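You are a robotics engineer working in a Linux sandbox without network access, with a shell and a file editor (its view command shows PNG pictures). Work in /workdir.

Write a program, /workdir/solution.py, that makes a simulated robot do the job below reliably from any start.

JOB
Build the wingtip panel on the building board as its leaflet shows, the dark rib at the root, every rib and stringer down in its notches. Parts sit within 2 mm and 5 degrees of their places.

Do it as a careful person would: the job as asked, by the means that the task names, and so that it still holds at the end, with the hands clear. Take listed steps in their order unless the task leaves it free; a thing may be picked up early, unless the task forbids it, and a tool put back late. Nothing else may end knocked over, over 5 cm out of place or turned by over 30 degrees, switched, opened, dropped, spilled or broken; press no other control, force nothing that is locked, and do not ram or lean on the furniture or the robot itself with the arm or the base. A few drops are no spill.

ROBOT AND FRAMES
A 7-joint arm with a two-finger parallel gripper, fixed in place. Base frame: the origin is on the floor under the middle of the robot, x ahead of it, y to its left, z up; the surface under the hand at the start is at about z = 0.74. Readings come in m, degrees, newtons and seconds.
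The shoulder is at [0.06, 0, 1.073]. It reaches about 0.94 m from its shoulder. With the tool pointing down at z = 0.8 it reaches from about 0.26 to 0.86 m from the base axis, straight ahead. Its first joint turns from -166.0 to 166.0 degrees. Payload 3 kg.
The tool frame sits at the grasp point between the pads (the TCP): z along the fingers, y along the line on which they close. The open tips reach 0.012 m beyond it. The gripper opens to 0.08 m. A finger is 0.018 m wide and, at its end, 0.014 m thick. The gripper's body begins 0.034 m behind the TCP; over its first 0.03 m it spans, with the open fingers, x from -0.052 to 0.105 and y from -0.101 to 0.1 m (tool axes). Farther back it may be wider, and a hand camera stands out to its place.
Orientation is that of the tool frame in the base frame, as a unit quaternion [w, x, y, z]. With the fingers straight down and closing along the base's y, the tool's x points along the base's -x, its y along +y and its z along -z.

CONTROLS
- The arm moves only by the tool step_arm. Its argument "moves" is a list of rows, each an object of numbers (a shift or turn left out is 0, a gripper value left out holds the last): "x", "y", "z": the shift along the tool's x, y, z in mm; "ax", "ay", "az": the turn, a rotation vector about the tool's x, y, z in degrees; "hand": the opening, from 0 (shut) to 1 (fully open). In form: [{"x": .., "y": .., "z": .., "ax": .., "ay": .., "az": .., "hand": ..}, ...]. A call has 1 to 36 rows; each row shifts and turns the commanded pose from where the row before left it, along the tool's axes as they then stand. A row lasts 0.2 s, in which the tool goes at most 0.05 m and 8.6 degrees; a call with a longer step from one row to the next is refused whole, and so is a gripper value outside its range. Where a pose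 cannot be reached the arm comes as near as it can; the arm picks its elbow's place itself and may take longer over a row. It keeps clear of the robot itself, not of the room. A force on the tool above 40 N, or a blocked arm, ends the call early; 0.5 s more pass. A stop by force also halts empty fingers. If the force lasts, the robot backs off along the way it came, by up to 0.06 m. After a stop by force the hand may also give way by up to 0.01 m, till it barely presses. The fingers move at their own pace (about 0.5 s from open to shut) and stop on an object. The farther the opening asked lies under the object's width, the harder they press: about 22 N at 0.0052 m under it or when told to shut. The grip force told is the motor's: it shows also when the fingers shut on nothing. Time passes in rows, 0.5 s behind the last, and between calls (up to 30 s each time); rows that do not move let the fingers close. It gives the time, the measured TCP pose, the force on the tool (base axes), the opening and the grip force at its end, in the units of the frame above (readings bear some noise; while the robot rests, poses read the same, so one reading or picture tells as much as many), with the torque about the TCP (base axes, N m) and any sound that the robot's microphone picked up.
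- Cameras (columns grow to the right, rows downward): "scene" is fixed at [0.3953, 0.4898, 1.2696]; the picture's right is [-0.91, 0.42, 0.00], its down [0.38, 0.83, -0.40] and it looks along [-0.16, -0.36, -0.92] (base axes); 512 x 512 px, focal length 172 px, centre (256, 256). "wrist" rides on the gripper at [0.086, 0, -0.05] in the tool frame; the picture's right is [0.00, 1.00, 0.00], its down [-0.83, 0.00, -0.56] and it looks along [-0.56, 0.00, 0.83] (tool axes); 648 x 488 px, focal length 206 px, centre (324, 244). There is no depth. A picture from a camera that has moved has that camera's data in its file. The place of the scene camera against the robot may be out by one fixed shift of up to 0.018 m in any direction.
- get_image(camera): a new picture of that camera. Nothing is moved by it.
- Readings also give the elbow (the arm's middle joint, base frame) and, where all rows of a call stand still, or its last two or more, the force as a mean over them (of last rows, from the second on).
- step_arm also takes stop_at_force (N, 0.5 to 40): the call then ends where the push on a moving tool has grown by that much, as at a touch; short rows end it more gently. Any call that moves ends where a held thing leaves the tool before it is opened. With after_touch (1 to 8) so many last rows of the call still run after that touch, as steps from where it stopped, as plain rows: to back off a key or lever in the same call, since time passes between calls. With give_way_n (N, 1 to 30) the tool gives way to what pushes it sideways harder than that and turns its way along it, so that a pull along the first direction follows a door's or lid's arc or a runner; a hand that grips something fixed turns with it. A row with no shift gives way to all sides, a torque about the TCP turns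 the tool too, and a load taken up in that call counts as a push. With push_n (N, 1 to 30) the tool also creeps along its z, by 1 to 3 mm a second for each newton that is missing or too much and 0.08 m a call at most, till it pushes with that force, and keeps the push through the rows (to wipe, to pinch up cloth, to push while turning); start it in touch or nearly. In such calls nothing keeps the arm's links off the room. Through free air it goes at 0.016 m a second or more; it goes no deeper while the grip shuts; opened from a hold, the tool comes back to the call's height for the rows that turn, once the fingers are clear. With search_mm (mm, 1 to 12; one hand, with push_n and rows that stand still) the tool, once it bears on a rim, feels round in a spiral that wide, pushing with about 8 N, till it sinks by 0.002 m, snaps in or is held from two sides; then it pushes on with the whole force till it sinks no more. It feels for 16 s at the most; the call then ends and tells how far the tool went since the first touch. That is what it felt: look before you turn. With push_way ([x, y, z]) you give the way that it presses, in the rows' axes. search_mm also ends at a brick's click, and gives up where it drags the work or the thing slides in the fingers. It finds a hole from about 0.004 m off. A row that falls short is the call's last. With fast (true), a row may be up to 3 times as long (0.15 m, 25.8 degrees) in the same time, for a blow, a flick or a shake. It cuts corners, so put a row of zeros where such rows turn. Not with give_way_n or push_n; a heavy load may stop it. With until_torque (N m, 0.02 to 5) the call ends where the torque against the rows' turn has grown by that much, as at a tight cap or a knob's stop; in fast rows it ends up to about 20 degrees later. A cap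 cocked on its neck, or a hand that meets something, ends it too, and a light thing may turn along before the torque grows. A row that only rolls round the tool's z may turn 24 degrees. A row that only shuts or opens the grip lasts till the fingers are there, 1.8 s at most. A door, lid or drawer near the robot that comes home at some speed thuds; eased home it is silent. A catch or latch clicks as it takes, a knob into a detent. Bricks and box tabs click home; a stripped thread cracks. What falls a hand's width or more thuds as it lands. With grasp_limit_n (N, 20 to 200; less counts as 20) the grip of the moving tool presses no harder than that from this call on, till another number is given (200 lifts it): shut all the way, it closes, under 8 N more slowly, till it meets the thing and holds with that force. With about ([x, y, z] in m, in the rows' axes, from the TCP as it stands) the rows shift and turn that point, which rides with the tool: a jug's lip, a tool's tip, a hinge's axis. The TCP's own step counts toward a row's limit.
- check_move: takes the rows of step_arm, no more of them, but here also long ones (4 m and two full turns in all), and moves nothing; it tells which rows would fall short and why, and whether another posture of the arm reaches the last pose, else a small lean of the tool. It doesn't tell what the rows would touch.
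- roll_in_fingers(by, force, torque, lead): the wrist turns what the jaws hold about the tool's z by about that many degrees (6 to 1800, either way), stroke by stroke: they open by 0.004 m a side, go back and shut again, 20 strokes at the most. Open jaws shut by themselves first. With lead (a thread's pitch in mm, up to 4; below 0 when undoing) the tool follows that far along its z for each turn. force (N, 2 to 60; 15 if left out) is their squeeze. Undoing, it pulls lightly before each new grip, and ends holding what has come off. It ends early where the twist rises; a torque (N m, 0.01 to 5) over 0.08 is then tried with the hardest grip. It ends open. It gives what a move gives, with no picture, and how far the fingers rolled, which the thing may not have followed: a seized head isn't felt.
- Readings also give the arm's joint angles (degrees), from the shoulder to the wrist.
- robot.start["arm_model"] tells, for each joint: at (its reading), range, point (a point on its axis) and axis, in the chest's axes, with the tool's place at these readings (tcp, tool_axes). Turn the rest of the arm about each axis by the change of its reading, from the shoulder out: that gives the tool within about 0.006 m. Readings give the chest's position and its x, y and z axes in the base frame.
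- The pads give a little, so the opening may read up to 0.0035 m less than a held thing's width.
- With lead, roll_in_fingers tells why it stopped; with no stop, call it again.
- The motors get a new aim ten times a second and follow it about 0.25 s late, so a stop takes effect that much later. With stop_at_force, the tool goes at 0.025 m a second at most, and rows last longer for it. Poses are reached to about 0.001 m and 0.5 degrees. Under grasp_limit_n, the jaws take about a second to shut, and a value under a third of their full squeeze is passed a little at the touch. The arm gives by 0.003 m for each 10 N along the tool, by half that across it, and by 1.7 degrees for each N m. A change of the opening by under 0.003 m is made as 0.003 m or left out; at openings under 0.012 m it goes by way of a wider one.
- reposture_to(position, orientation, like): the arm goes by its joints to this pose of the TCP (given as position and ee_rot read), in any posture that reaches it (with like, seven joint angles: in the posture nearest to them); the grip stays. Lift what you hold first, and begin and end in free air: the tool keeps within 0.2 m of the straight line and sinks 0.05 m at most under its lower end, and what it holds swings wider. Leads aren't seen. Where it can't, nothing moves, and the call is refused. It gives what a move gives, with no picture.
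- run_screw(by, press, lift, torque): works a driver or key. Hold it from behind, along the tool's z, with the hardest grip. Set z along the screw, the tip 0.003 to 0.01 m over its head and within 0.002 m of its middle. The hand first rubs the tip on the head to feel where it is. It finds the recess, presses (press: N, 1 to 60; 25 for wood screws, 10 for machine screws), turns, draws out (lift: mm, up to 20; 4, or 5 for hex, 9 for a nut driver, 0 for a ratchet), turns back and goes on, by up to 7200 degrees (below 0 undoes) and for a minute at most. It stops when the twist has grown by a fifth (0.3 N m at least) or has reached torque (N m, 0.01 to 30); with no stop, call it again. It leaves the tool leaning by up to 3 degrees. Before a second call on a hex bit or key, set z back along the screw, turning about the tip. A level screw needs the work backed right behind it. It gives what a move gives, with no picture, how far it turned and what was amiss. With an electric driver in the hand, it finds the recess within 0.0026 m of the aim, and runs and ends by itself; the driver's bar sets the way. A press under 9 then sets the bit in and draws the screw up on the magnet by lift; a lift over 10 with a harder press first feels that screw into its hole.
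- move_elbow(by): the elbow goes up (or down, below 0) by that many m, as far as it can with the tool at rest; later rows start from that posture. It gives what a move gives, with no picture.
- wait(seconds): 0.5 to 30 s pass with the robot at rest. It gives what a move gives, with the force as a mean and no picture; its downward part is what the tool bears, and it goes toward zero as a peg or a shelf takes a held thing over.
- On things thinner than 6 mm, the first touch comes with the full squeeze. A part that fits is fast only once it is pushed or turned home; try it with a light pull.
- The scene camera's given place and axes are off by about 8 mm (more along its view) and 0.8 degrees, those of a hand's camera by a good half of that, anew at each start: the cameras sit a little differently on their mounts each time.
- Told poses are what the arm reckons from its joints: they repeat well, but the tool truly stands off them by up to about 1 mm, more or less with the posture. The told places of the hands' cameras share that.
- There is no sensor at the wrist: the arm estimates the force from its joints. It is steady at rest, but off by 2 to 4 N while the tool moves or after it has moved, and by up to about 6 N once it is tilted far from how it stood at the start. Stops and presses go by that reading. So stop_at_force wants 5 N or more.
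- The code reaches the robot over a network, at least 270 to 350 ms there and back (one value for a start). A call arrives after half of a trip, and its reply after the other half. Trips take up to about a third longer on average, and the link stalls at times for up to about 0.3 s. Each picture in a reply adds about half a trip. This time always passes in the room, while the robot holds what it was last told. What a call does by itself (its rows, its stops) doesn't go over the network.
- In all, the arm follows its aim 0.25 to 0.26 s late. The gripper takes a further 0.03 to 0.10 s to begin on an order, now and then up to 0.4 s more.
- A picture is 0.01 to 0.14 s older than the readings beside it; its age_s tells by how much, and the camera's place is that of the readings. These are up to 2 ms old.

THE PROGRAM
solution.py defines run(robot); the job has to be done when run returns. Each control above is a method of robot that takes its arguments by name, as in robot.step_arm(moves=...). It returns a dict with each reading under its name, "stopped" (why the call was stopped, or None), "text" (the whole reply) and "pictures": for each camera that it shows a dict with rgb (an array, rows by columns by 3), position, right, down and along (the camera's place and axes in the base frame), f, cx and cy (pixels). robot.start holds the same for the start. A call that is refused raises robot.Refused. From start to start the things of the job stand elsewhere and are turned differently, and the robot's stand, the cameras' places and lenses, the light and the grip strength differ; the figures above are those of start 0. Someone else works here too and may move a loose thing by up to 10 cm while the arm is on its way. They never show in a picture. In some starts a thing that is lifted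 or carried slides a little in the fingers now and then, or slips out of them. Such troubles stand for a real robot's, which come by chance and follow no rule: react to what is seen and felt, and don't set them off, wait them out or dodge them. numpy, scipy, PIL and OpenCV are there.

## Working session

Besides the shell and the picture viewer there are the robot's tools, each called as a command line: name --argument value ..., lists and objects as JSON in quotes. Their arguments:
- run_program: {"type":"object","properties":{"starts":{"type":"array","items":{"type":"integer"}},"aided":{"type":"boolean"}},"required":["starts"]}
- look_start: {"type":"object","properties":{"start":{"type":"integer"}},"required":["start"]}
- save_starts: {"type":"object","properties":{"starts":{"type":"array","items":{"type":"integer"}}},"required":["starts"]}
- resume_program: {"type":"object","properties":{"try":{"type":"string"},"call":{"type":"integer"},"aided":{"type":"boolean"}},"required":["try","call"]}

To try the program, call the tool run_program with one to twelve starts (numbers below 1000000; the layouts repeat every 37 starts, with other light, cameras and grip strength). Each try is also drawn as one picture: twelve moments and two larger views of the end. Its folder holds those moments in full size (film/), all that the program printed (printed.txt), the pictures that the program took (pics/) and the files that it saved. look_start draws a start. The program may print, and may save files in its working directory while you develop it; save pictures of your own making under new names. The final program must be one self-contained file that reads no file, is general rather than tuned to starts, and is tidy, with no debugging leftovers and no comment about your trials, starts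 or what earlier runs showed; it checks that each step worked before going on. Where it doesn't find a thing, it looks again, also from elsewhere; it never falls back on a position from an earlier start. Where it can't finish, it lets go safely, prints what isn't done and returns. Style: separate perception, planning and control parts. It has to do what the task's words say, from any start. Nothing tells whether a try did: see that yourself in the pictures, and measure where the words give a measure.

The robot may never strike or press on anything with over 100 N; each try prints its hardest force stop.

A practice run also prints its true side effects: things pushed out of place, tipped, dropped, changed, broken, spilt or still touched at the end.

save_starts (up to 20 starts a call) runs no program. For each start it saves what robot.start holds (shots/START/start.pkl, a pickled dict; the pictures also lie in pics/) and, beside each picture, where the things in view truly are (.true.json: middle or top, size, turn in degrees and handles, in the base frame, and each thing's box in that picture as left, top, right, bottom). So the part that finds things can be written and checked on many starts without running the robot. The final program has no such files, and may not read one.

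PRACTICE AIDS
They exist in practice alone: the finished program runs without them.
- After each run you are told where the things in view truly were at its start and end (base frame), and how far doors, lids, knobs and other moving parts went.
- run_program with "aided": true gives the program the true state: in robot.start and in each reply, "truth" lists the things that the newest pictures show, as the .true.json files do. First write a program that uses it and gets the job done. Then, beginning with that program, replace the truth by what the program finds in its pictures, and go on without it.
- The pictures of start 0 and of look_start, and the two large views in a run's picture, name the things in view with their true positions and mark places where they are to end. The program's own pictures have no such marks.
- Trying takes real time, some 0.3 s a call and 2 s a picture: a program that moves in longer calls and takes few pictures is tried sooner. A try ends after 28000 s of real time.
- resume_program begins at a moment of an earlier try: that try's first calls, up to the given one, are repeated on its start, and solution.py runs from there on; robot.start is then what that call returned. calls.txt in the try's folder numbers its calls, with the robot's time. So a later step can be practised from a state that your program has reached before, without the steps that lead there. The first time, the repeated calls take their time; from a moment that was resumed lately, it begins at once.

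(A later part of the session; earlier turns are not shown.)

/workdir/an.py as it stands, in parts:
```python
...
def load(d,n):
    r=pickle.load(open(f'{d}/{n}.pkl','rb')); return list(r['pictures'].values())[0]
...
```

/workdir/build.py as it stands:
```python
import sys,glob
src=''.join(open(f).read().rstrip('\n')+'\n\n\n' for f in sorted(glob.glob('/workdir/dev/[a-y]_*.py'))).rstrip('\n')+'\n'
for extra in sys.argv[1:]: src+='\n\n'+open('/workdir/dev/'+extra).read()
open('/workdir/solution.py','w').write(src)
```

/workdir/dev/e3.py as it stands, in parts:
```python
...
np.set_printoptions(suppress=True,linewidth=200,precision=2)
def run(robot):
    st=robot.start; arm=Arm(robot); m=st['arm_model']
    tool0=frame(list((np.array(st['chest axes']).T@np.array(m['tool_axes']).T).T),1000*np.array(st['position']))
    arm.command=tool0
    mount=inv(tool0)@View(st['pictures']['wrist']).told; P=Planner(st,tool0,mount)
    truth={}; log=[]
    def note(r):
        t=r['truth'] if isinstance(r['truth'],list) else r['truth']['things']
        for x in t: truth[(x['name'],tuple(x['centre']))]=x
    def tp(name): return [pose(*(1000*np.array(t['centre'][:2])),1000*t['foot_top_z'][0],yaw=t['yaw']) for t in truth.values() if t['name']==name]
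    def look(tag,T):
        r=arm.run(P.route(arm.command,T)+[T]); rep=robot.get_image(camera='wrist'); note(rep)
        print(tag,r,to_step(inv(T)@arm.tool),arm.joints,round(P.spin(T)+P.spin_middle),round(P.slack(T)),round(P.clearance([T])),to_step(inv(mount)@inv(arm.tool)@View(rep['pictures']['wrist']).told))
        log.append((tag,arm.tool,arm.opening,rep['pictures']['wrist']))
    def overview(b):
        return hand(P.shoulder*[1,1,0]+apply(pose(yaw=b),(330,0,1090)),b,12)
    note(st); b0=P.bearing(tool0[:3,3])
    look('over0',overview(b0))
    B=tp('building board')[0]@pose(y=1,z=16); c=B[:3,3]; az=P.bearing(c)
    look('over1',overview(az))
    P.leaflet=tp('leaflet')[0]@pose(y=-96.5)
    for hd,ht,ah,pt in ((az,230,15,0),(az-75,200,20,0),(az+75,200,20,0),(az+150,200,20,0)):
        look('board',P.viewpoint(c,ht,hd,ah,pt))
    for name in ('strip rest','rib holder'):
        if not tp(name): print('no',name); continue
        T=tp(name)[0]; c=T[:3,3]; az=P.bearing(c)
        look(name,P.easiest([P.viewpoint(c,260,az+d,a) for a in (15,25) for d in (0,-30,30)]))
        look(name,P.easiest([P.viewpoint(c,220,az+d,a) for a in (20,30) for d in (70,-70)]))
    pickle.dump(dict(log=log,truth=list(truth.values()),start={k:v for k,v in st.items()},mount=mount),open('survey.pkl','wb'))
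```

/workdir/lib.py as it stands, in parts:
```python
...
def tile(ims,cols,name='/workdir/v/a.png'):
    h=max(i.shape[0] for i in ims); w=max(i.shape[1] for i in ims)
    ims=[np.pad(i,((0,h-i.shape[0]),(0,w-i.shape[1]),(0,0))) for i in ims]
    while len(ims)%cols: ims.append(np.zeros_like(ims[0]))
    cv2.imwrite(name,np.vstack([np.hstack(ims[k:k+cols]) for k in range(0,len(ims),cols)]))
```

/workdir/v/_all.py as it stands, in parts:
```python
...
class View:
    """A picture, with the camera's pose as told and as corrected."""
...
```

```bash
cd /workdir && sed -i 's/round(P.clearance(\[T\]))/np.round(P.clearance([T]))/; s/^        print(tag,r,/        print(file=LOG,*(tag,r,/; s/View(rep\[.pictures.\]\[.wrist.\]).told))$/View(rep["pictures"]["wrist"]).told)))/' dev/e3.py && sed -i 's/^def run(robot):/def run(robot):\n    LOG=open("log.txt","w",buffering=1)/' dev/e3.py && sed -i "s/^    P.leaflet=tp('leaflet')\[0\]@pose(y=-96.5)/    P.leaflet=tp('leaflet')[0]@pose(y=-96.5) if tp('leaflet') else None/" dev/e3.py && cat dev/e3.py && python3 build.py e3.py && python3 -m py_compile solution.py
```

```text
import pickle
np.set_printoptions(suppress=True,linewidth=200,precision=2)
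def run(robot):
    LOG=open("log.txt","w",buffering=1)
    st=robot.start; arm=Arm(robot); m=st['arm_model']
    tool0=frame(list((np.array(st['chest axes']).T@np.array(m['tool_axes']).T).T),1000*np.array(st['position']))
    arm.command=tool0
    mount=inv(tool0)@View(st['pictures']['wrist']).told; P=Planner(st,tool0,mount)
    truth={}; log=[]
    def note(r):
        t=r['truth'] if isinstance(r['truth'],list) else r['truth']['things']
        for x in t: truth[(x['name'],tuple(x['centre']))]=x
    def tp(name): return [pose(*(1000*np.array(t['centre'][:2])),1000*t['foot_top_z'][0],yaw=t['yaw']) for t in truth.values() if t['name']==name]
    def look(tag,T):
        r=arm.run(P.route(arm.command,T)+[T]); rep=robot.get_image(camera='wrist'); note(rep)
        print(file=LOG,*(tag,r,to_step(inv(T)@arm.tool),arm.joints,round(P.spin(T)+P.spin_middle),round(P.slack(T)),np.round(P.clearance([T])),to_step(inv(mount)@inv(arm.tool)@View(rep["pictures"]["wrist"]).told)))
        log.append((tag,arm.tool,arm.opening,rep['pictures']['wrist']))
    def overview(b):
        return hand(P.shoulder*[1,1,0]+apply(pose(yaw=b),(330,0,1090)),b,12)
    note(st); b0=P.bearing(tool0[:3,3])
    look('over0',overview(b0))
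    B=tp('building board')[0]@pose(y=1,z=16); c=B[:3,3]; az=P.bearing(c)
    look('over1',overview(az))
    P.leaflet=tp('leaflet')[0]@pose(y=-96.5) if tp('leaflet') else None
    for hd,ht,ah,pt in ((az,230,15,0),(az-75,200,20,0),(az+75,200,20,0),(az+150,200,20,0)):
        look('board',P.viewpoint(c,ht,hd,ah,pt))
    for name in ('strip rest','rib holder'):
        if not tp(name): print('no',name); continue
        T=tp(name)[0]; c=T[:3,3]; az=P.bearing(c)
        look(name,P.easiest([P.viewpoint(c,260,az+d,a) for a in (15,25) for d in (0,-30,30)]))
        look(name,P.easiest([P.viewpoint(c,220,az+d,a) for a in (20,30) for d in (70,-70)]))
    pickle.dump(dict(log=log,truth=list(truth.values()),start={k:v for k,v in st.items()},mount=mount),open('survey.pkl','wb'))
```

run_program --starts '[0]' --aided true

```text
start 0: the program ran to its end; ended at 39 s after 20 calls; force stops 0; side effects: none; picture: runs/012_start0/film.png
truly, at the start (base frame, m): building board middle [0.396, 0.425, 0.752], turned -51.0 degrees; leading edge strip middle [0.718, 0.159, 0.749], turned 43.0 degrees; trailing edge strip middle [0.601, 0.248, 0.759], turned 45.0 degrees; slotted spar middle [0.748, 0.125, 0.751], turned -130.0 degrees; dark root rib middle [0.174, 0.65, 0.763], turned -68.0 degrees; wing rib middle [0.149, 0.713, 0.763], turned -68.0 degrees; wing rib middle [0.136, 0.744, 0.763], turned -68.0 degrees; wing rib middle [0.162, 0.681, 0.763], turned -68.0 degrees; wing rib middle [0.187, 0.619, 0.763], turned -68.0 degrees; wing rib middle [0.2, 0.587, 0.763], turned -68.0 degrees; square stringer middle [0.629, 0.219, 0.757], turned 45.0 degrees; square stringer middle [0.653, 0.196, 0.757], turned 45.0 degrees; strip rest middle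 [0.622, 0.226, 0.751], turned 45.0 degrees
truly, at the end (base frame, m): building board middle [0.396, 0.425, 0.752], turned -51.0 degrees; leading edge strip middle [0.718, 0.159, 0.749], turned 43.0 degrees; trailing edge strip middle [0.601, 0.248, 0.759], turned 45.0 degrees; slotted spar middle [0.748, 0.125, 0.751], turned -130.0 degrees; dark root rib middle [0.174, 0.65, 0.763], turned -68.0 degrees; wing rib middle [0.149, 0.713, 0.763], turned -68.0 degrees; wing rib middle [0.136, 0.744, 0.763], turned -68.0 degrees; wing rib middle [0.162, 0.681, 0.763], turned -68.0 degrees; wing rib middle [0.187, 0.619, 0.763], turned -68.0 degrees; wing rib middle [0.2, 0.587, 0.763], turned -68.0 degrees; square stringer middle [0.629, 0.219, 0.757], turned 45.0 degrees; square stringer middle [0.653, 0.196, 0.757], turned 45.0 degrees; rib holder middle [0.168, 0.666, 0.747], turned -68.0 degrees; leaflet middle [0.577, 0.611, 0.873], turned -46.0 degrees
```

```bash
cd /workdir && cat runs/012_start0/log.txt && cat > sv.py <<'E'
from lib import *
import os
def survey(i):
    d=sorted(glob.glob(f'/workdir/runs/*_start{i}/survey.pkl'))[-1]
    return pickle.load(open(d,'rb'))
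if __name__=='__main__':
    s=survey(int(sys.argv[1]))
    ims=[l[3]['rgb'][...,::-1] for l in s['log']]
    tile(ims,3)
E
python3 sv.py 0
```

```text
over0 None [ 0.69  0.3   0.37  0.02 -0.12  0.14] [ 22.3 -49.6  -2.4 161.5  -2.4  56.    2.1] 0 435 inf [-0.25  0.67  0.55  0.09  0.02  0.08]
over1 None [ 0.55 -0.25  0.5   0.07  0.29  0.16] [ 44.2 -49.6   6.9 161.2   6.8  56.6  -5.4] 0 435 inf [-0.79  0.98  0.98 -0.06  0.05  0.08]
board None [ 0.07 -0.21  0.71 -0.21 -0.1  -0.15] [ 40.2  13.7  11.4 122.8  -3.6  43.7   2.1] 0 235 inf [-0.59  0.86  0.51 -0.13  0.03  0.01]
board None [ 0.44  0.58  0.11 -0.25 -0.07 -0.04] [ 47.3  13.4   3.  128.2  -1.2  38.2  74.4] 74 261 inf [-0.45  0.   -0.25 -0.   -0.07 -0.03]
board None [ 0.38 -0.04  0.01  0.05  0.1   0.03] [ 32.7  14.7  20.2 127.5  -8.3  38.9 -67.9] -74 258 inf [-2.35  1.32  0.58  0.01 -0.04 -0.07]
board None [0.31 0.14 0.01 0.2  0.16 0.08] [  20.9   13.6   31.3  130.8  -11.3   37.9 -141.1] -149 274 inf [-3.26 -0.04  0.37 -0.05 -0.02  0.1 ]
strip rest None [-0.34  0.04  1.21 -0.34 -0.07  0.  ] [ 24.7  20.6  -3.2 109.6   1.9  49.8  -1.4] 0 178 inf [-0.44  0.9   0.25  0.03  0.01 -0.09]
strip rest None [-0.03 -0.57  1.01 -0.08  0.08 -0.04] [ 15.1  22.5   7.6 113.6  -4.3  44.2 -66.6] -69 196 inf [-1.7   1.69  0.79  0.05 -0.04  0.02]
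rib holder None [ 0.09 -0.2   0.21  0.09  0.07 -0.29] [ 65.4  33.4  18.5  91.  -12.   57.6   6.6] 0 110 inf [-1.07  1.3   0.88 -0.02 -0.03  0.09]
rib holder None [ 0.29  0.36  0.31  0.08 -0.14 -0.25] [ 55.6  36.8  30.3  95.8 -22.1  53.3 -56.8] -69 127 inf [-2.48  1.21  0.31  0.03 -0.06  0.12]
```

View /workdir/v/a.png

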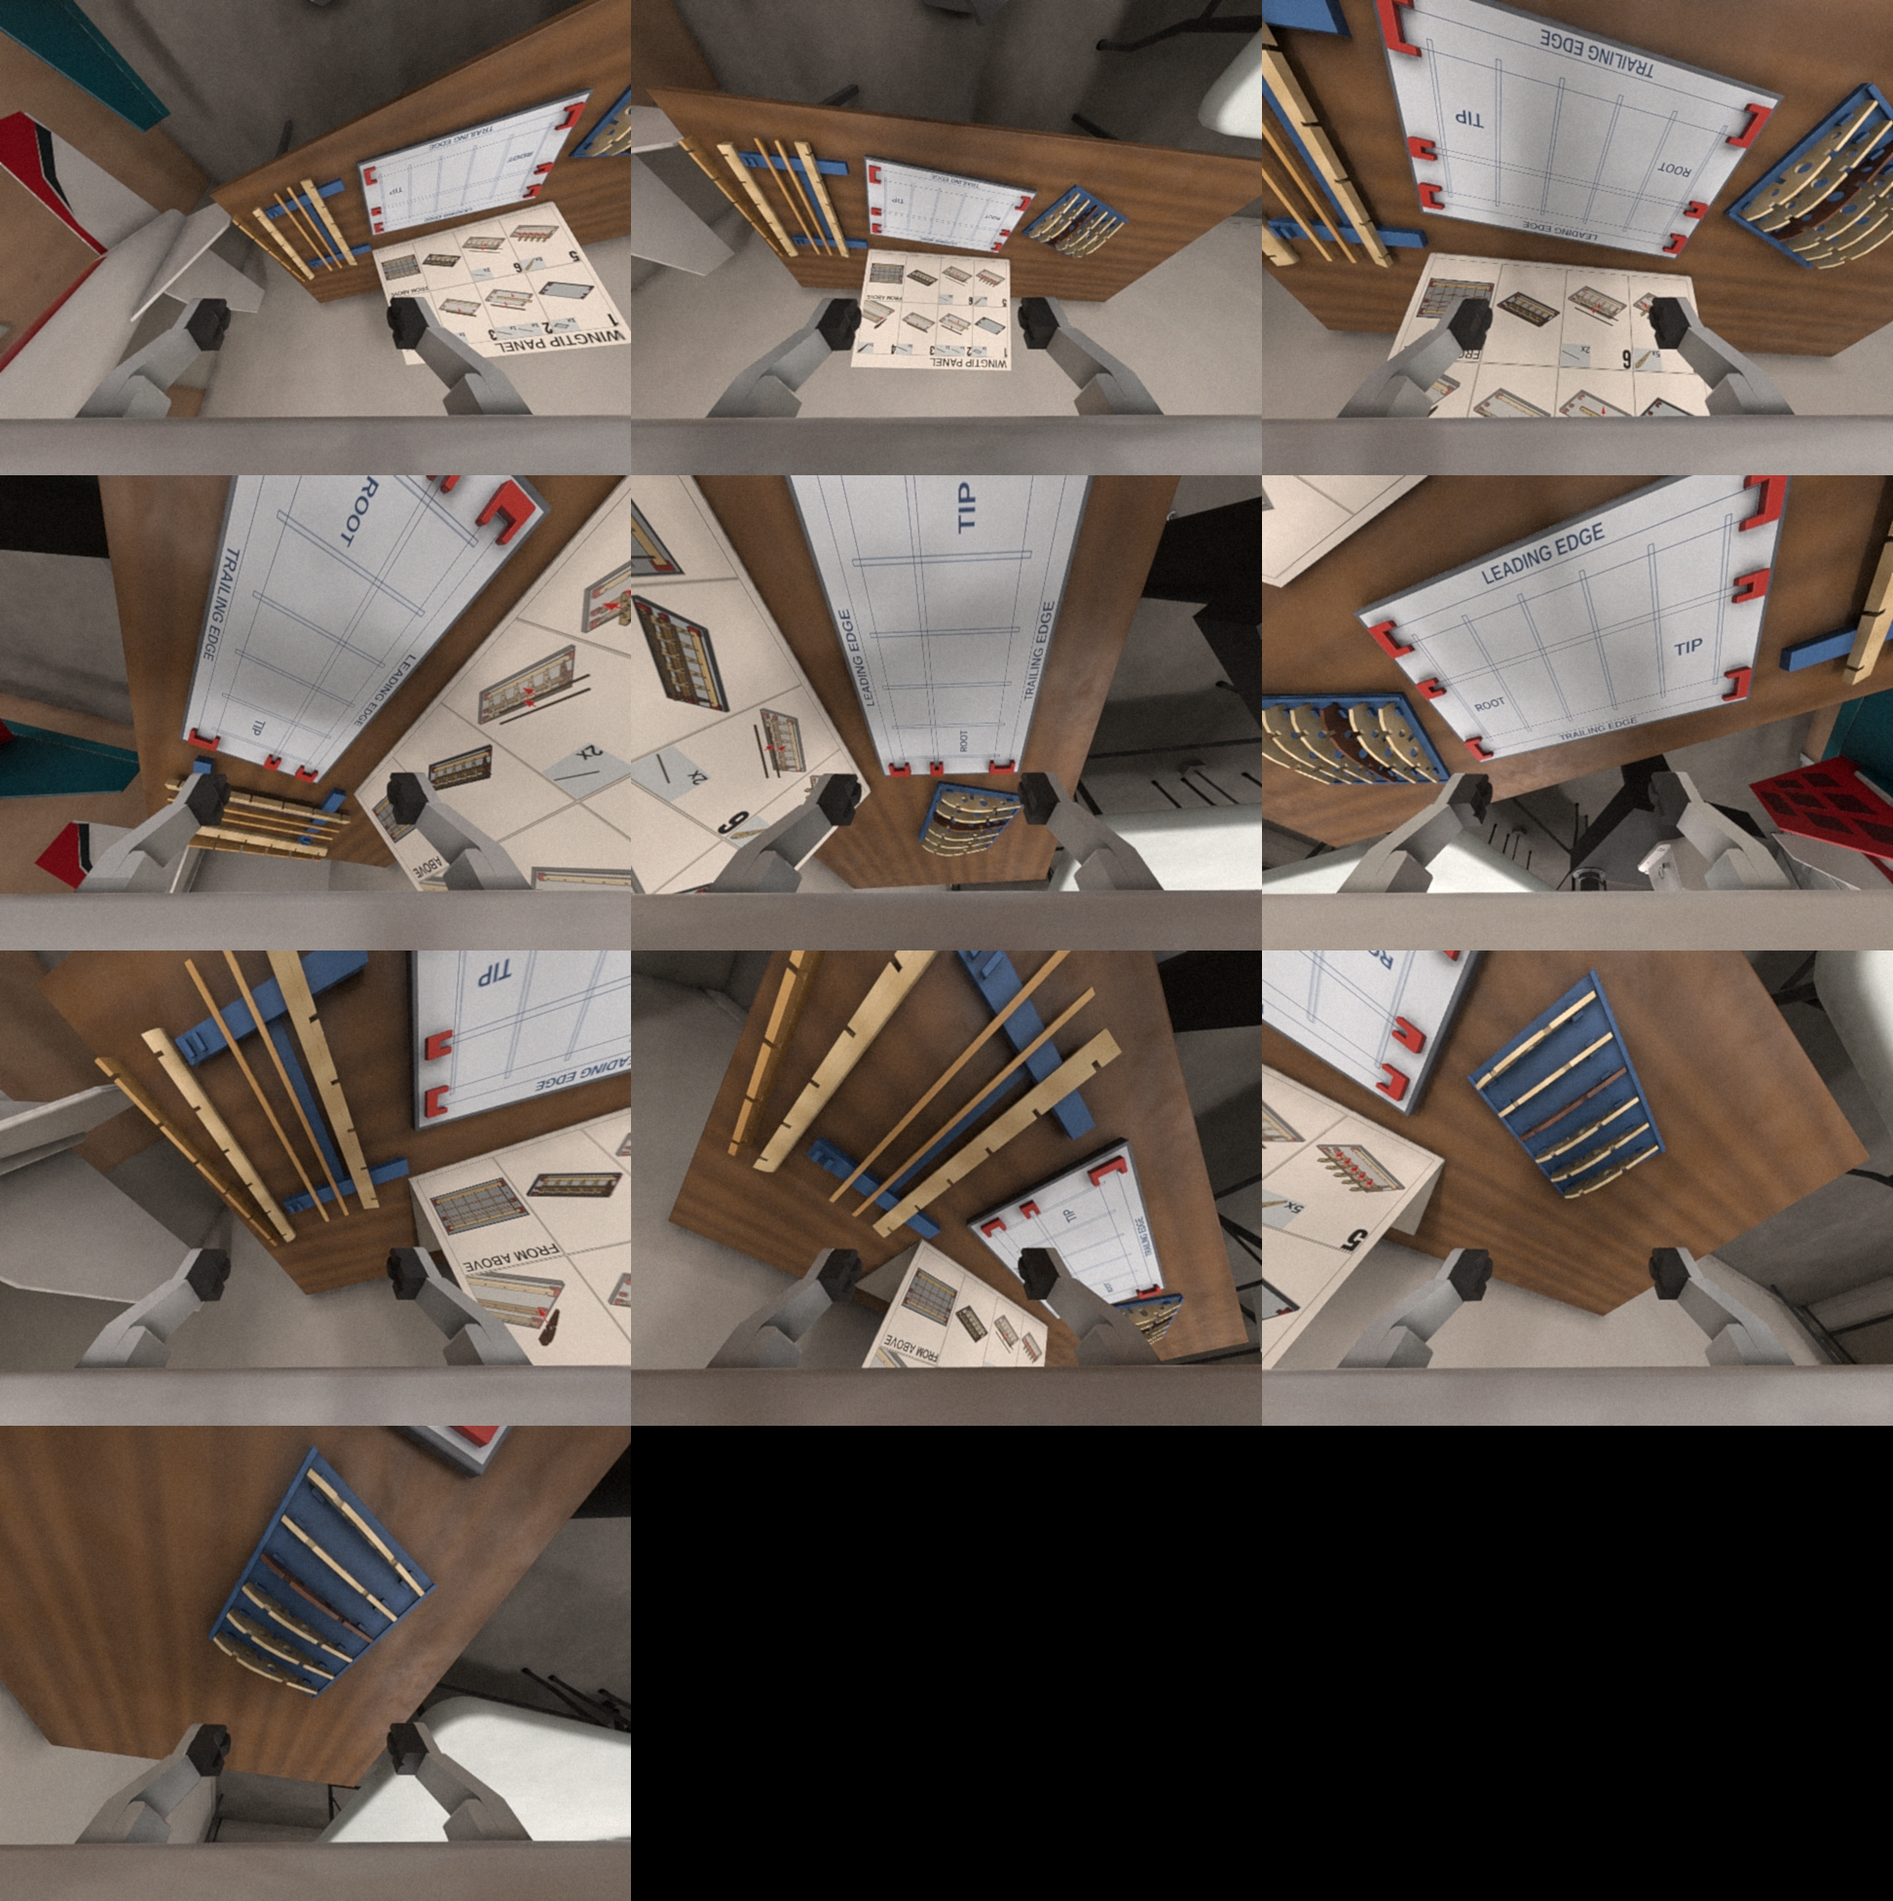

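```bash
cd /workdir && cat > t7.py <<'E'
from sv import *
s=survey(0)
print([t['name'] for t in s['truth']])
A=[];b=[]
for tag,tool,op,pic in s['log']:
    told=View(pic).told
    A.append(np.hstack([tool[:3,:3],np.eye(3)])); b.append(told[:3,3]-tool[:3,3])
A=np.vstack(A); b=np.concatenate(b)
x=np.linalg.lstsq(A,b,rcond=None)[0]; print(x); print((A@x-b).reshape(-1,3))
E
python3 t7.py; ls runs/012_start0 runs/012_start0/pics | head -60
```

```text
['building board', 'leading edge strip', 'trailing edge strip', 'slotted spar', 'dark root rib', 'wing rib', 'wing rib', 'wing rib', 'wing rib', 'wing rib', 'square stringer', 'square stringer', 'strip rest', 'leaflet', 'rib holder']
[ 86.07  -0.01 -50.27  -0.19   1.3    0.84]
[[-0.02 -0.13  0.12]
 [-0.05  0.09  0.19]
 [ 0.27  0.17  0.05]
 [-0.18 -0.01 -0.1 ]
 [-0.14  0.06 -0.14]
 [ 0.19 -0.27  0.44]
 [-0.19 -0.01 -0.2 ]
 [-0.19 -0.15 -0.18]
 [ 0.21  0.04  0.12]
 [ 0.1   0.21 -0.31]]
runs/012_start0:
calls.txt
film
film.png
log.txt
pics
printed.txt
solution.py
survey.pkl

runs/012_start0/pics:
000_scene.json
000_scene.png
000_wrist.json
000_wrist.png
002_wrist.json
002_wrist.png
004_wrist.json
004_wrist.png
007_wrist.json
007_wrist.png
009_wrist.json
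009_wrist.png
012_wrist.json
012_wrist.png
014_wrist.json
014_wrist.png
017_wrist.json
017_wrist.png
019_wrist.json
019_wrist.png
022_wrist.json
022_wrist.png
024_wrist.json
024_wrist.png
```

run_program --starts '[1,2,3,4,5,6,7,8,9,10,11,12]' --aided true

```text
start 1: the program ran to its end; ended at 40 s after 20 calls; force stops 0; side effects: none; picture: runs/013_start1/film.png
truly, at the start (base frame, m): building board middle [0.363, 0.396, 0.752], turned -39.0 degrees; leading edge strip middle [0.536, 0.181, 0.763], turned 56.0 degrees; trailing edge strip middle [0.573, 0.156, 0.759], turned 56.0 degrees; slotted spar middle [0.743, 0.109, 0.751], turned -138.0 degrees; dark root rib middle [0.124, 0.639, 0.763], turned -76.0 degrees; wing rib middle [0.108, 0.705, 0.763], turned -76.0 degrees; wing rib middle [0.1, 0.738, 0.763], turned -76.0 degrees; wing rib middle [0.116, 0.672, 0.763], turned -76.0 degrees; wing rib middle [0.132, 0.606, 0.763], turned -76.0 degrees; wing rib middle [0.14, 0.573, 0.763], turned -76.0 degrees; square stringer middle [0.607, 0.134, 0.757], turned 56.0 degrees; square stringer middle [0.634, 0.116, 0.757], turned 56.0 degrees; leaflet middle [0.553, 0.594, 0.873], turned -45.0 degrees; rib holder middle [0.12, 0.655, 0.747], turned -76.0 degrees
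truly, at the end (base frame, m): building board middle [0.363, 0.396, 0.752], turned -39.0 degrees; leading edge strip middle [0.536, 0.181, 0.763], turned 56.0 degrees; trailing edge strip middle [0.573, 0.156, 0.759], turned 56.0 degrees; slotted spar middle [0.743, 0.109, 0.751], turned -138.0 degrees; dark root rib middle [0.124, 0.639, 0.763], turned -76.0 degrees; wing rib middle [0.108, 0.705, 0.763], turned -76.0 degrees; wing rib middle [0.1, 0.738, 0.763], turned -76.0 degrees; wing rib middle [0.116, 0.672, 0.763], turned -76.0 degrees; wing rib middle [0.132, 0.606, 0.763], turned -76.0 degrees; wing rib middle [0.14, 0.573, 0.763], turned -76.0 degrees; square stringer middle [0.607, 0.134, 0.757], turned 56.0 degrees; square stringer middle [0.634, 0.116, 0.757], turned 56.0 degrees; rib holder middle [0.12, 0.655, 0.747], turned -76.0 degrees; leaflet middle [0.553, 0.594, 0.873], turned -45.0 degrees

start 2: the program ran to its end; ended at 43 s after 20 calls; force stops 0; side effects: none; picture: runs/013_start2/film.png
truly, at the start (base frame, m): building board middle [0.468, 0.435, 0.752], turned -47.0 degrees; leading edge strip middle [0.585, 0.227, 0.763], turned 46.0 degrees; trailing edge strip middle [0.649, 0.217, 0.759], turned 41.0 degrees; slotted spar middle [0.744, 0.089, 0.759], turned 23.0 degrees; dark root rib middle [0.252, 0.709, 0.763], turned -13.0 degrees; wing rib middle [0.186, 0.724, 0.763], turned -13.0 degrees; wing rib middle [0.153, 0.732, 0.763], turned -13.0 degrees; wing rib middle [0.219, 0.717, 0.763], turned -13.0 degrees; wing rib middle [0.285, 0.701, 0.763], turned -13.0 degrees; wing rib middle [0.318, 0.693, 0.763], turned -13.0 degrees; square stringer middle [0.676, 0.187, 0.757], turned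 41.0 degrees; square stringer middle [0.698, 0.162, 0.757], turned 41.0 degrees; rib holder middle [0.236, 0.713, 0.747], turned -13.0 degrees
truly, at the end (base frame, m): building board middle [0.468, 0.435, 0.752], turned -47.0 degrees; leading edge strip middle [0.585, 0.227, 0.763], turned 46.0 degrees; trailing edge strip middle [0.649, 0.217, 0.759], turned 41.0 degrees; slotted spar middle [0.744, 0.089, 0.759], turned 23.0 degrees; dark root rib middle [0.252, 0.709, 0.763], turned -13.0 degrees; wing rib middle [0.186, 0.724, 0.763], turned -13.0 degrees; wing rib middle [0.153, 0.732, 0.763], turned -13.0 degrees; wing rib middle [0.219, 0.717, 0.763], turned -13.0 degrees; wing rib middle [0.285, 0.701, 0.763], turned -13.0 degrees; wing rib middle [0.318, 0.693, 0.763], turned -13.0 degrees; square stringer middle [0.676, 0.187, 0.757], turned 41.0 degrees; square stringer middle [0.698, 0.162, 0.757], turned 41.0 degrees; rib holder middle [0.236, 0.713, 0.747], turned -13.0 degrees; leaflet middle [0.641, 0.592, 0.873], turned -45.0 degrees

start 3: the program ran to its end; ended at 42 s after 20 calls; force stops 0; side effects: none; picture: runs/013_start3/film.png
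truly, at the start (base frame, m): building board middle [0.433, 0.484, 0.752], turned -44.0 degrees; leading edge strip middle [0.612, 0.272, 0.763], turned 67.0 degrees; trailing edge strip middle [0.654, 0.254, 0.759], turned 67.0 degrees; slotted spar middle [0.753, 0.213, 0.765], turned 67.0 degrees; dark root rib middle [0.256, 0.743, 0.763], turned -35.0 degrees; wing rib middle [0.2, 0.781, 0.763], turned -35.0 degrees; wing rib middle [0.172, 0.801, 0.763], turned -35.0 degrees; wing rib middle [0.228, 0.762, 0.763], turned -35.0 degrees; wing rib middle [0.284, 0.724, 0.763], turned -35.0 degrees; wing rib middle [0.312, 0.704, 0.763], turned -35.0 degrees; square stringer middle [0.691, 0.239, 0.757], turned 67.0 degrees; square stringer middle [0.721, 0.226, 0.757], turned 67.0 degrees; rib holder middle [0.242, 0.753, 0.747], turned -35.0 degrees
truly, at the end (base frame, m): building board middle [0.433, 0.484, 0.752], turned -44.0 degrees; leading edge strip middle [0.612, 0.272, 0.763], turned 67.0 degrees; trailing edge strip middle [0.654, 0.254, 0.759], turned 67.0 degrees; slotted spar middle [0.753, 0.213, 0.765], turned 67.0 degrees; dark root rib middle [0.256, 0.743, 0.763], turned -35.0 degrees; wing rib middle [0.2, 0.781, 0.763], turned -35.0 degrees; wing rib middle [0.172, 0.801, 0.763], turned -35.0 degrees; wing rib middle [0.228, 0.762, 0.763], turned -35.0 degrees; wing rib middle [0.284, 0.724, 0.763], turned -35.0 degrees; wing rib middle [0.312, 0.704, 0.763], turned -35.0 degrees; square stringer middle [0.691, 0.239, 0.757], turned 67.0 degrees; square stringer middle [0.721, 0.226, 0.757], turned 67.0 degrees; rib holder middle [0.242, 0.753, 0.747], turned -35.0 degrees; leaflet middle [0.583, 0.725, 0.873], turned -46.0 degrees

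start 4: the program ran to its end; ended at 39 s after 20 calls; force stops 0; side effects: none; picture: runs/013_start4/film.png
truly, at the start (base frame, m): building board middle [0.437, 0.407, 0.752], turned 139.0 degrees; leading edge strip middle [0.616, 0.235, 0.763], turned 55.0 degrees; trailing edge strip middle [0.653, 0.21, 0.759], turned 55.0 degrees; slotted spar middle [0.777, 0.105, 0.751], turned -137.0 degrees; dark root rib middle [0.182, 0.635, 0.763], turned -70.0 degrees; wing rib middle [0.159, 0.699, 0.763], turned -70.0 degrees; wing rib middle [0.148, 0.731, 0.763], turned -70.0 degrees; wing rib middle [0.17, 0.667, 0.763], turned -70.0 degrees; wing rib middle [0.193, 0.603, 0.763], turned -70.0 degrees; wing rib middle [0.205, 0.571, 0.763], turned -70.0 degrees; square stringer middle [0.686, 0.187, 0.757], turned 55.0 degrees; square stringer middle [0.713, 0.168, 0.757], turned 55.0 degrees; strip rest middle [0.678, 0.192, 0.751], turned 55.0 degrees
truly, at the end (base frame, m): building board middle [0.437, 0.407, 0.752], turned 139.0 degrees; leading edge strip middle [0.616, 0.235, 0.763], turned 55.0 degrees; trailing edge strip middle [0.653, 0.21, 0.759], turned 55.0 degrees; slotted spar middle [0.777, 0.105, 0.751], turned -137.0 degrees; dark root rib middle [0.182, 0.635, 0.763], turned -70.0 degrees; wing rib middle [0.159, 0.699, 0.763], turned -70.0 degrees; wing rib middle [0.148, 0.731, 0.763], turned -70.0 degrees; wing rib middle [0.17, 0.667, 0.763], turned -70.0 degrees; wing rib middle [0.193, 0.603, 0.763], turned -70.0 degrees; wing rib middle [0.205, 0.571, 0.763], turned -70.0 degrees; square stringer middle [0.686, 0.187, 0.757], turned 55.0 degrees; square stringer middle [0.713, 0.168, 0.757],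 turned 55.0 degrees; rib holder middle [0.176, 0.651, 0.747], turned -70.0 degrees; leaflet middle [0.573, 0.662, 0.873], turned -45.0 degrees

start 5: the program ran to its end; ended at 42 s after 20 calls; force stops 0; side effects: none; picture: runs/013_start5/film.png
truly, at the start (base frame, m): building board middle [0.405, 0.504, 0.752], turned -41.0 degrees; leading edge strip middle [0.546, 0.292, 0.763], turned 42.0 degrees; trailing edge strip middle [0.576, 0.259, 0.759], turned 42.0 degrees; slotted spar middle [0.649, 0.179, 0.765], turned 42.0 degrees; dark root rib middle [0.131, 0.693, 0.763], turned -60.0 degrees; wing rib middle [0.097, 0.751, 0.763], turned -60.0 degrees; wing rib middle [0.08, 0.781, 0.763], turned -60.0 degrees; wing rib middle [0.114, 0.722, 0.763], turned -60.0 degrees; wing rib middle [0.148, 0.663, 0.763], turned -60.0 degrees; wing rib middle [0.165, 0.634, 0.763], turned -60.0 degrees; square stringer middle [0.603, 0.229, 0.757], turned 42.0 degrees; square stringer middle [0.626, 0.205, 0.757], turned 42.0 degrees; strip rest middle [0.597, 0.237, 0.751], turned 42.0 degrees
truly, at the end (base frame, m): building board middle [0.405, 0.504, 0.752], turned -41.0 degrees; leading edge strip middle [0.546, 0.292, 0.763], turned 42.0 degrees; trailing edge strip middle [0.576, 0.259, 0.759], turned 42.0 degrees; slotted spar middle [0.649, 0.179, 0.765], turned 42.0 degrees; dark root rib middle [0.131, 0.693, 0.763], turned -60.0 degrees; wing rib middle [0.097, 0.751, 0.763], turned -60.0 degrees; wing rib middle [0.08, 0.781, 0.763], turned -60.0 degrees; wing rib middle [0.114, 0.722, 0.763], turned -60.0 degrees; wing rib middle [0.148, 0.663, 0.763], turned -60.0 degrees; wing rib middle [0.165, 0.634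, 0.763], turned -60.0 degrees; square stringer middle [0.603, 0.229, 0.757], turned 42.0 degrees; square stringer middle [0.626, 0.205, 0.757], turned 42.0 degrees; rib holder middle [0.122, 0.707, 0.747], turned -60.0 degrees

start 6: the program ran to its end; ended at 40 s after 20 calls; force stops 0; side effects: none; picture: runs/013_start6/film.png
truly, at the start (base frame, m): building board middle [0.386, 0.509, 0.752], turned -49.0 degrees; leading edge strip middle [0.549, 0.291, 0.763], turned 36.0 degrees; trailing edge strip middle [0.575, 0.254, 0.759], turned 36.0 degrees; slotted spar middle [0.639, 0.167, 0.765], turned 36.0 degrees; dark root rib middle [0.106, 0.709, 0.763], turned -37.0 degrees; wing rib middle [0.052, 0.75, 0.763], turned -37.0 degrees; wing rib middle [0.024, 0.77, 0.763], turned -37.0 degrees; wing rib middle [0.079, 0.729, 0.763], turned -37.0 degrees; wing rib middle [0.133, 0.689, 0.763], turned -37.0 degrees; wing rib middle [0.16, 0.668, 0.763], turned -37.0 degrees; square stringer middle [0.599, 0.222, 0.757], turned 36.0 degrees; square stringer middle [0.618, 0.195, 0.757], turned 36.0 degrees; leaflet middle [0.538, 0.697, 0.873], turned -44.0 degrees; strip rest middle [0.593, 0.23, 0.751], turned 36.0 degrees
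truly, at the end (base frame, m): building board middle [0.386, 0.509, 0.752], turned -49.0 degrees; leading edge strip middle [0.549, 0.291, 0.763], turned 36.0 degrees; trailing edge strip middle [0.575, 0.254, 0.759], turned 36.0 degrees; slotted spar middle [0.639, 0.167, 0.765], turned 36.0 degrees; dark root rib middle [0.106, 0.709, 0.763], turned -37.0 degrees; wing rib middle [0.052, 0.75, 0.763], turned -37.0 degrees; wing rib middle [0.024, 0.77, 0.763], turned -37.0 degrees; wing rib middle [0.079, 0.729, 0.763], turned -37.0 degrees; wing rib middle [0.133, 0.689, 0.763], turned -37.0 degrees; wing rib middle [0.16, 0.668, 0.763], turned -37.0 degrees; square stringer middle [0.599, 0.222, 0.757], turned 36.0 degrees; square stringer middle [0.618, 0.195, 0.757], turned 36.0 degrees; rib holder middle [0.092, 0.719, 0.747], turned -37.0 degrees

start 7: the program ran to its end; ended at 40 s after 20 calls; force stops 0; side effects: none; picture: runs/013_start7/film.png
truly, at the start (base frame, m): building board middle [0.428, 0.543, 0.752], turned -46.0 degrees; leading edge strip middle [0.677, 0.408, 0.763], turned 48.0 degrees; trailing edge strip middle [0.711, 0.378, 0.759], turned 48.0 degrees; slotted spar middle [0.791, 0.306, 0.765], turned 48.0 degrees; dark root rib middle [0.155, 0.744, 0.763], turned -36.0 degrees; wing rib middle [0.1, 0.784, 0.763], turned -36.0 degrees; wing rib middle [0.072, 0.804, 0.763], turned -36.0 degrees; wing rib middle [0.127, 0.764, 0.763], turned -36.0 degrees; wing rib middle [0.182, 0.724, 0.763], turned -36.0 degrees; wing rib middle [0.21, 0.704, 0.763], turned -36.0 degrees; square stringer middle [0.74, 0.351, 0.757], turned 48.0 degrees; square stringer middle [0.765, 0.329, 0.757], turned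 48.0 degrees
truly, at the end (base frame, m): building board middle [0.428, 0.543, 0.752], turned -46.0 degrees; leading edge strip middle [0.677, 0.408, 0.763], turned 48.0 degrees; trailing edge strip middle [0.711, 0.378, 0.759], turned 48.0 degrees; slotted spar middle [0.791, 0.306, 0.765], turned 48.0 degrees; dark root rib middle [0.155, 0.744, 0.763], turned -36.0 degrees; wing rib middle [0.1, 0.784, 0.763], turned -36.0 degrees; wing rib middle [0.072, 0.804, 0.763], turned -36.0 degrees; wing rib middle [0.127, 0.764, 0.763], turned -36.0 degrees; wing rib middle [0.182, 0.724, 0.763], turned -36.0 degrees; wing rib middle [0.21, 0.704, 0.763], turned -36.0 degrees; square stringer middle [0.74, 0.351, 0.757], turned 48.0 degrees; square stringer middle [0.765, 0.329, 0.757], turned 48.0 degrees; rib holder middle [0.141, 0.754, 0.747], turned -36.0 degrees; leaflet middle [0.568, 0.726, 0.873], turned -44.0 degrees

start 8: the program ran to its end; ended at 41 s after 20 calls; force stops 0; side effects: none; picture: runs/013_start8/film.png
truly, at the start (base frame, m): building board middle [0.302, 0.465, 0.752], turned -46.0 degrees; leading edge strip middle [0.463, 0.315, 0.763], turned 45.0 degrees; trailing edge strip middle [0.495, 0.283, 0.759], turned 45.0 degrees; slotted spar middle [0.645, 0.225, 0.751], turned 47.0 degrees; dark root rib middle [0.036, 0.685, 0.763], turned -66.0 degrees; wing rib middle [0.008, 0.747, 0.763], turned -66.0 degrees; wing rib middle [-0.005, 0.779, 0.763], turned -66.0 degrees; wing rib middle [0.022, 0.716, 0.763], turned -66.0 degrees; wing rib middle [0.049, 0.654, 0.763], turned -66.0 degrees; wing rib middle [0.063, 0.623, 0.763], turned -66.0 degrees; square stringer middle [0.523, 0.255, 0.757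], turned 45.0 degrees; square stringer middle [0.547, 0.231, 0.757], turned 45.0 degrees; leaflet middle [0.421, 0.679, 0.873], turned -49.0 degrees
truly, at the end (base frame, m): building board middle [0.302, 0.465, 0.752], turned -46.0 degrees; leading edge strip middle [0.463, 0.315, 0.763], turned 45.0 degrees; trailing edge strip middle [0.495, 0.283, 0.759], turned 45.0 degrees; slotted spar middle [0.645, 0.225, 0.751], turned 47.0 degrees; dark root rib middle [0.036, 0.685, 0.763], turned -66.0 degrees; wing rib middle [0.008, 0.747, 0.763], turned -66.0 degrees; wing rib middle [-0.005, 0.779, 0.763], turned -66.0 degrees; wing rib middle [0.022, 0.716, 0.763], turned -66.0 degrees; wing rib middle [0.049, 0.654, 0.763], turned -66.0 degrees; wing rib middle [0.063, 0.623, 0.763], turned -66.0 degrees; square stringer middle [0.523, 0.255, 0.757], turned 45.0 degrees; square stringer middle [0.547, 0.231, 0.757], turned 45.0 degrees; rib holder middle [0.029, 0.701, 0.747], turned -66.0 degrees; leaflet middle [0.421, 0.679, 0.873], turned -49.0 degrees

start 9: the program ran to its end; ended at 39 s after 20 calls; force stops 0; side effects: none; picture: runs/013_start9/film.png
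truly, at the start (base frame, m): building board middle [0.562, 0.127, 0.752], turned -95.0 degrees; leading edge strip middle [0.558, -0.111, 0.763], turned 0.0 degrees; trailing edge strip middle [0.558, -0.156, 0.759], turned 0.0 degrees; slotted spar middle [0.579, -0.319, 0.751], turned -176.0 degrees; dark root rib middle [0.547, 0.474, 0.763], turned -78.0 degrees; wing rib middle [0.532, 0.541, 0.763], turned -78.0 degrees; wing rib middle [0.525, 0.574, 0.763], turned -78.0 degrees; wing rib middle [0.54, 0.507, 0.763], turned -78.0 degrees; wing rib middle [0.554, 0.441, 0.763], turned -78.0 degrees; wing rib middle [0.561, 0.408, 0.763], turned -78.0 degrees; square stringer middle [0.558, -0.196, 0.757], turned 0.0 degrees; square stringer middle [0.558, -0.229, 0.757], turned 0.0 degrees; leaflet middle [0.8, 0.13, 0.873], turned -89.0 degrees; rib holder middle [0.543, 0.491, 0.747], turned -78.0 degrees; strip rest middle [0.558, -0.186, 0.751], turned 0.0 degrees
truly, at the end (base frame, m): building board middle [0.562, 0.127, 0.752], turned -95.0 degrees; slotted spar middle [0.579, -0.319, 0.751], turned -176.0 degrees; dark root rib middle [0.547, 0.474, 0.763], turned -78.0 degrees; wing rib middle [0.532, 0.541, 0.763], turned -78.0 degrees; wing rib middle [0.525, 0.574, 0.763], turned -78.0 degrees; wing rib middle [0.54, 0.507, 0.763], turned -78.0 degrees; wing rib middle [0.554, 0.441, 0.763], turned -78.0 degrees; wing rib middle [0.561, 0.408, 0.763], turned -78.0 degrees; square stringer middle [0.558, -0.229, 0.757], turned 0.0 degrees; rib holder middle [0.543, 0.491, 0.747], turned -78.0 degrees

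start 10: the program ran to its end; ended at 40 s after 20 calls; force stops 0; side effects: none; picture: runs/013_start10/film.png
truly, at the start (base frame, m): building board middle [0.461, 0.454, 0.752], turned -44.0 degrees; leading edge strip middle [0.686, 0.27, 0.763], turned 49.0 degrees; trailing edge strip middle [0.72, 0.241, 0.759], turned 49.0 degrees; slotted spar middle [0.802, 0.17, 0.765], turned 49.0 degrees; dark root rib middle [0.237, 0.699, 0.763], turned -31.0 degrees; wing rib middle [0.179, 0.735, 0.763], turned -31.0 degrees; wing rib middle [0.15, 0.752, 0.763], turned -31.0 degrees; wing rib middle [0.208, 0.717, 0.763], turned -31.0 degrees; wing rib middle [0.266, 0.682, 0.763], turned -31.0 degrees; wing rib middle [0.295, 0.664, 0.763], turned -31.0 degrees; square stringer middle [0.751, 0.214, 0.757], turned 49.0 degrees; square stringer middle [0.776, 0.193, 0.757], turned 49.0 degrees; leaflet middle [0.63, 0.645, 0.873], turned -40.0 degrees; strip rest middle [0.743, 0.221, 0.751], turned 49.0 degrees
truly, at the end (base frame, m): building board middle [0.461, 0.454, 0.752], turned -44.0 degrees; leading edge strip middle [0.686, 0.27, 0.763], turned 49.0 degrees; trailing edge strip middle [0.72, 0.241, 0.759], turned 49.0 degrees; slotted spar middle [0.802, 0.17, 0.765], turned 49.0 degrees; dark root rib middle [0.237, 0.699, 0.763], turned -31.0 degrees; wing rib middle [0.179, 0.735, 0.763], turned -31.0 degrees; wing rib middle [0.15, 0.752, 0.763], turned -31.0 degrees; wing rib middle [0.208, 0.717, 0.763], turned -31.0 degrees; wing rib middle [0.266, 0.682, 0.763], turned -31.0 degrees; wing rib middle [0.295, 0.664, 0.763], turned -31.0 degrees; square stringer middle [0.751, 0.214, 0.757], turned 49.0 degrees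; square stringer middle [0.776, 0.193, 0.757], turned 49.0 degrees; rib holder middle [0.223, 0.708, 0.747], turned -31.0 degrees; leaflet middle [0.63, 0.645, 0.873], turned -40.0 degrees

start 11: the program ran to its end; ended at 41 s after 20 calls; force stops 0; side effects: none; picture: runs/013_start11/film.png
truly, at the start (base frame, m): building board middle [0.539, 0.515, 0.752], turned -47.0 degrees; leading edge strip middle [0.734, 0.328, 0.763], turned 36.0 degrees; trailing edge strip middle [0.761, 0.291, 0.759], turned 36.0 degrees; slotted spar middle [0.824, 0.204, 0.765], turned 36.0 degrees; dark root rib middle [0.304, 0.716, 0.763], turned -54.0 degrees; wing rib middle [0.264, 0.771, 0.763], turned -54.0 degrees; wing rib middle [0.244, 0.798, 0.763], turned -54.0 degrees; wing rib middle [0.284, 0.743, 0.763], turned -54.0 degrees; wing rib middle [0.324, 0.688, 0.763], turned -54.0 degrees; wing rib middle [0.344, 0.661, 0.763], turned -54.0 degrees; square stringer middle [0.784, 0.259, 0.757], turned 36.0 degrees; square stringer middle [0.804, 0.232, 0.757], turned 36.0 degrees
truly, at the end (base frame, m): building board middle [0.539, 0.515, 0.752], turned -47.0 degrees; leading edge strip middle [0.734, 0.328, 0.763], turned 36.0 degrees; trailing edge strip middle [0.761, 0.291, 0.759], turned 36.0 degrees; slotted spar middle [0.824, 0.204, 0.765], turned 36.0 degrees; dark root rib middle [0.304, 0.716, 0.763], turned -54.0 degrees; wing rib middle [0.264, 0.771, 0.763], turned -54.0 degrees; wing rib middle [0.244, 0.798, 0.763], turned -54.0 degrees; wing rib middle [0.284, 0.743, 0.763], turned -54.0 degrees; wing rib middle [0.324, 0.688, 0.763], turned -54.0 degrees; wing rib middle [0.344, 0.661, 0.763], turned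 -54.0 degrees; square stringer middle [0.784, 0.259, 0.757], turned 36.0 degrees; square stringer middle [0.804, 0.232, 0.757], turned 36.0 degrees; rib holder middle [0.294, 0.73, 0.747], turned -54.0 degrees; leaflet middle [0.731, 0.705, 0.873], turned -45.0 degrees

start 12: the program ran to its end; ended at 44 s after 20 calls; force stops 0; side effects: none; picture: runs/013_start12/film.png
truly, at the start (base frame, m): building board middle [0.388, 0.439, 0.752], turned 142.0 degrees; leading edge strip middle [0.627, 0.285, 0.763], turned 53.0 degrees; trailing edge strip middle [0.663, 0.258, 0.759], turned 53.0 degrees; slotted spar middle [0.749, 0.193, 0.765], turned 53.0 degrees; dark root rib middle [0.253, 0.744, 0.763], turned -41.0 degrees; wing rib middle [0.202, 0.789, 0.763], turned -41.0 degrees; wing rib middle [0.177, 0.812, 0.763], turned -41.0 degrees; wing rib middle [0.228, 0.767, 0.763], turned -41.0 degrees; wing rib middle [0.279, 0.722, 0.763], turned -41.0 degrees; wing rib middle [0.304, 0.699, 0.763], turned -41.0 degrees; square stringer middle [0.695, 0.234, 0.757], turned 53.0 degrees; square stringer middle [0.722, 0.214, 0.757], turned 53.0 degrees
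truly, at the end (base frame, m): building board middle [0.388, 0.439, 0.752], turned 142.0 degrees; leading edge strip middle [0.627, 0.285, 0.763], turned 53.0 degrees; trailing edge strip middle [0.663, 0.258, 0.759], turned 53.0 degrees; slotted spar middle [0.749, 0.193, 0.765], turned 53.0 degrees; dark root rib middle [0.253, 0.744, 0.763], turned -41.0 degrees; wing rib middle [0.202, 0.789, 0.763], turned -41.0 degrees; wing rib middle [0.177, 0.812, 0.763], turned -41.0 degrees; wing rib middle [0.228, 0.767, 0.763], turned -41.0 degrees; wing rib middle [0.279, 0.722, 0.763], turned -41.0 degrees; wing rib middle [0.304, 0.699, 0.763], turned -41.0 degrees; square stringer middle [0.695, 0.234, 0.757], turned 53.0 degrees; square stringer middle [0.722, 0.214, 0.757], turned 53.0 degrees; rib holder middle [0.241, 0.756, 0.747], turned -41.0 degrees; leaflet middle [0.596, 0.639, 0.873], turned -45.0 degrees
```

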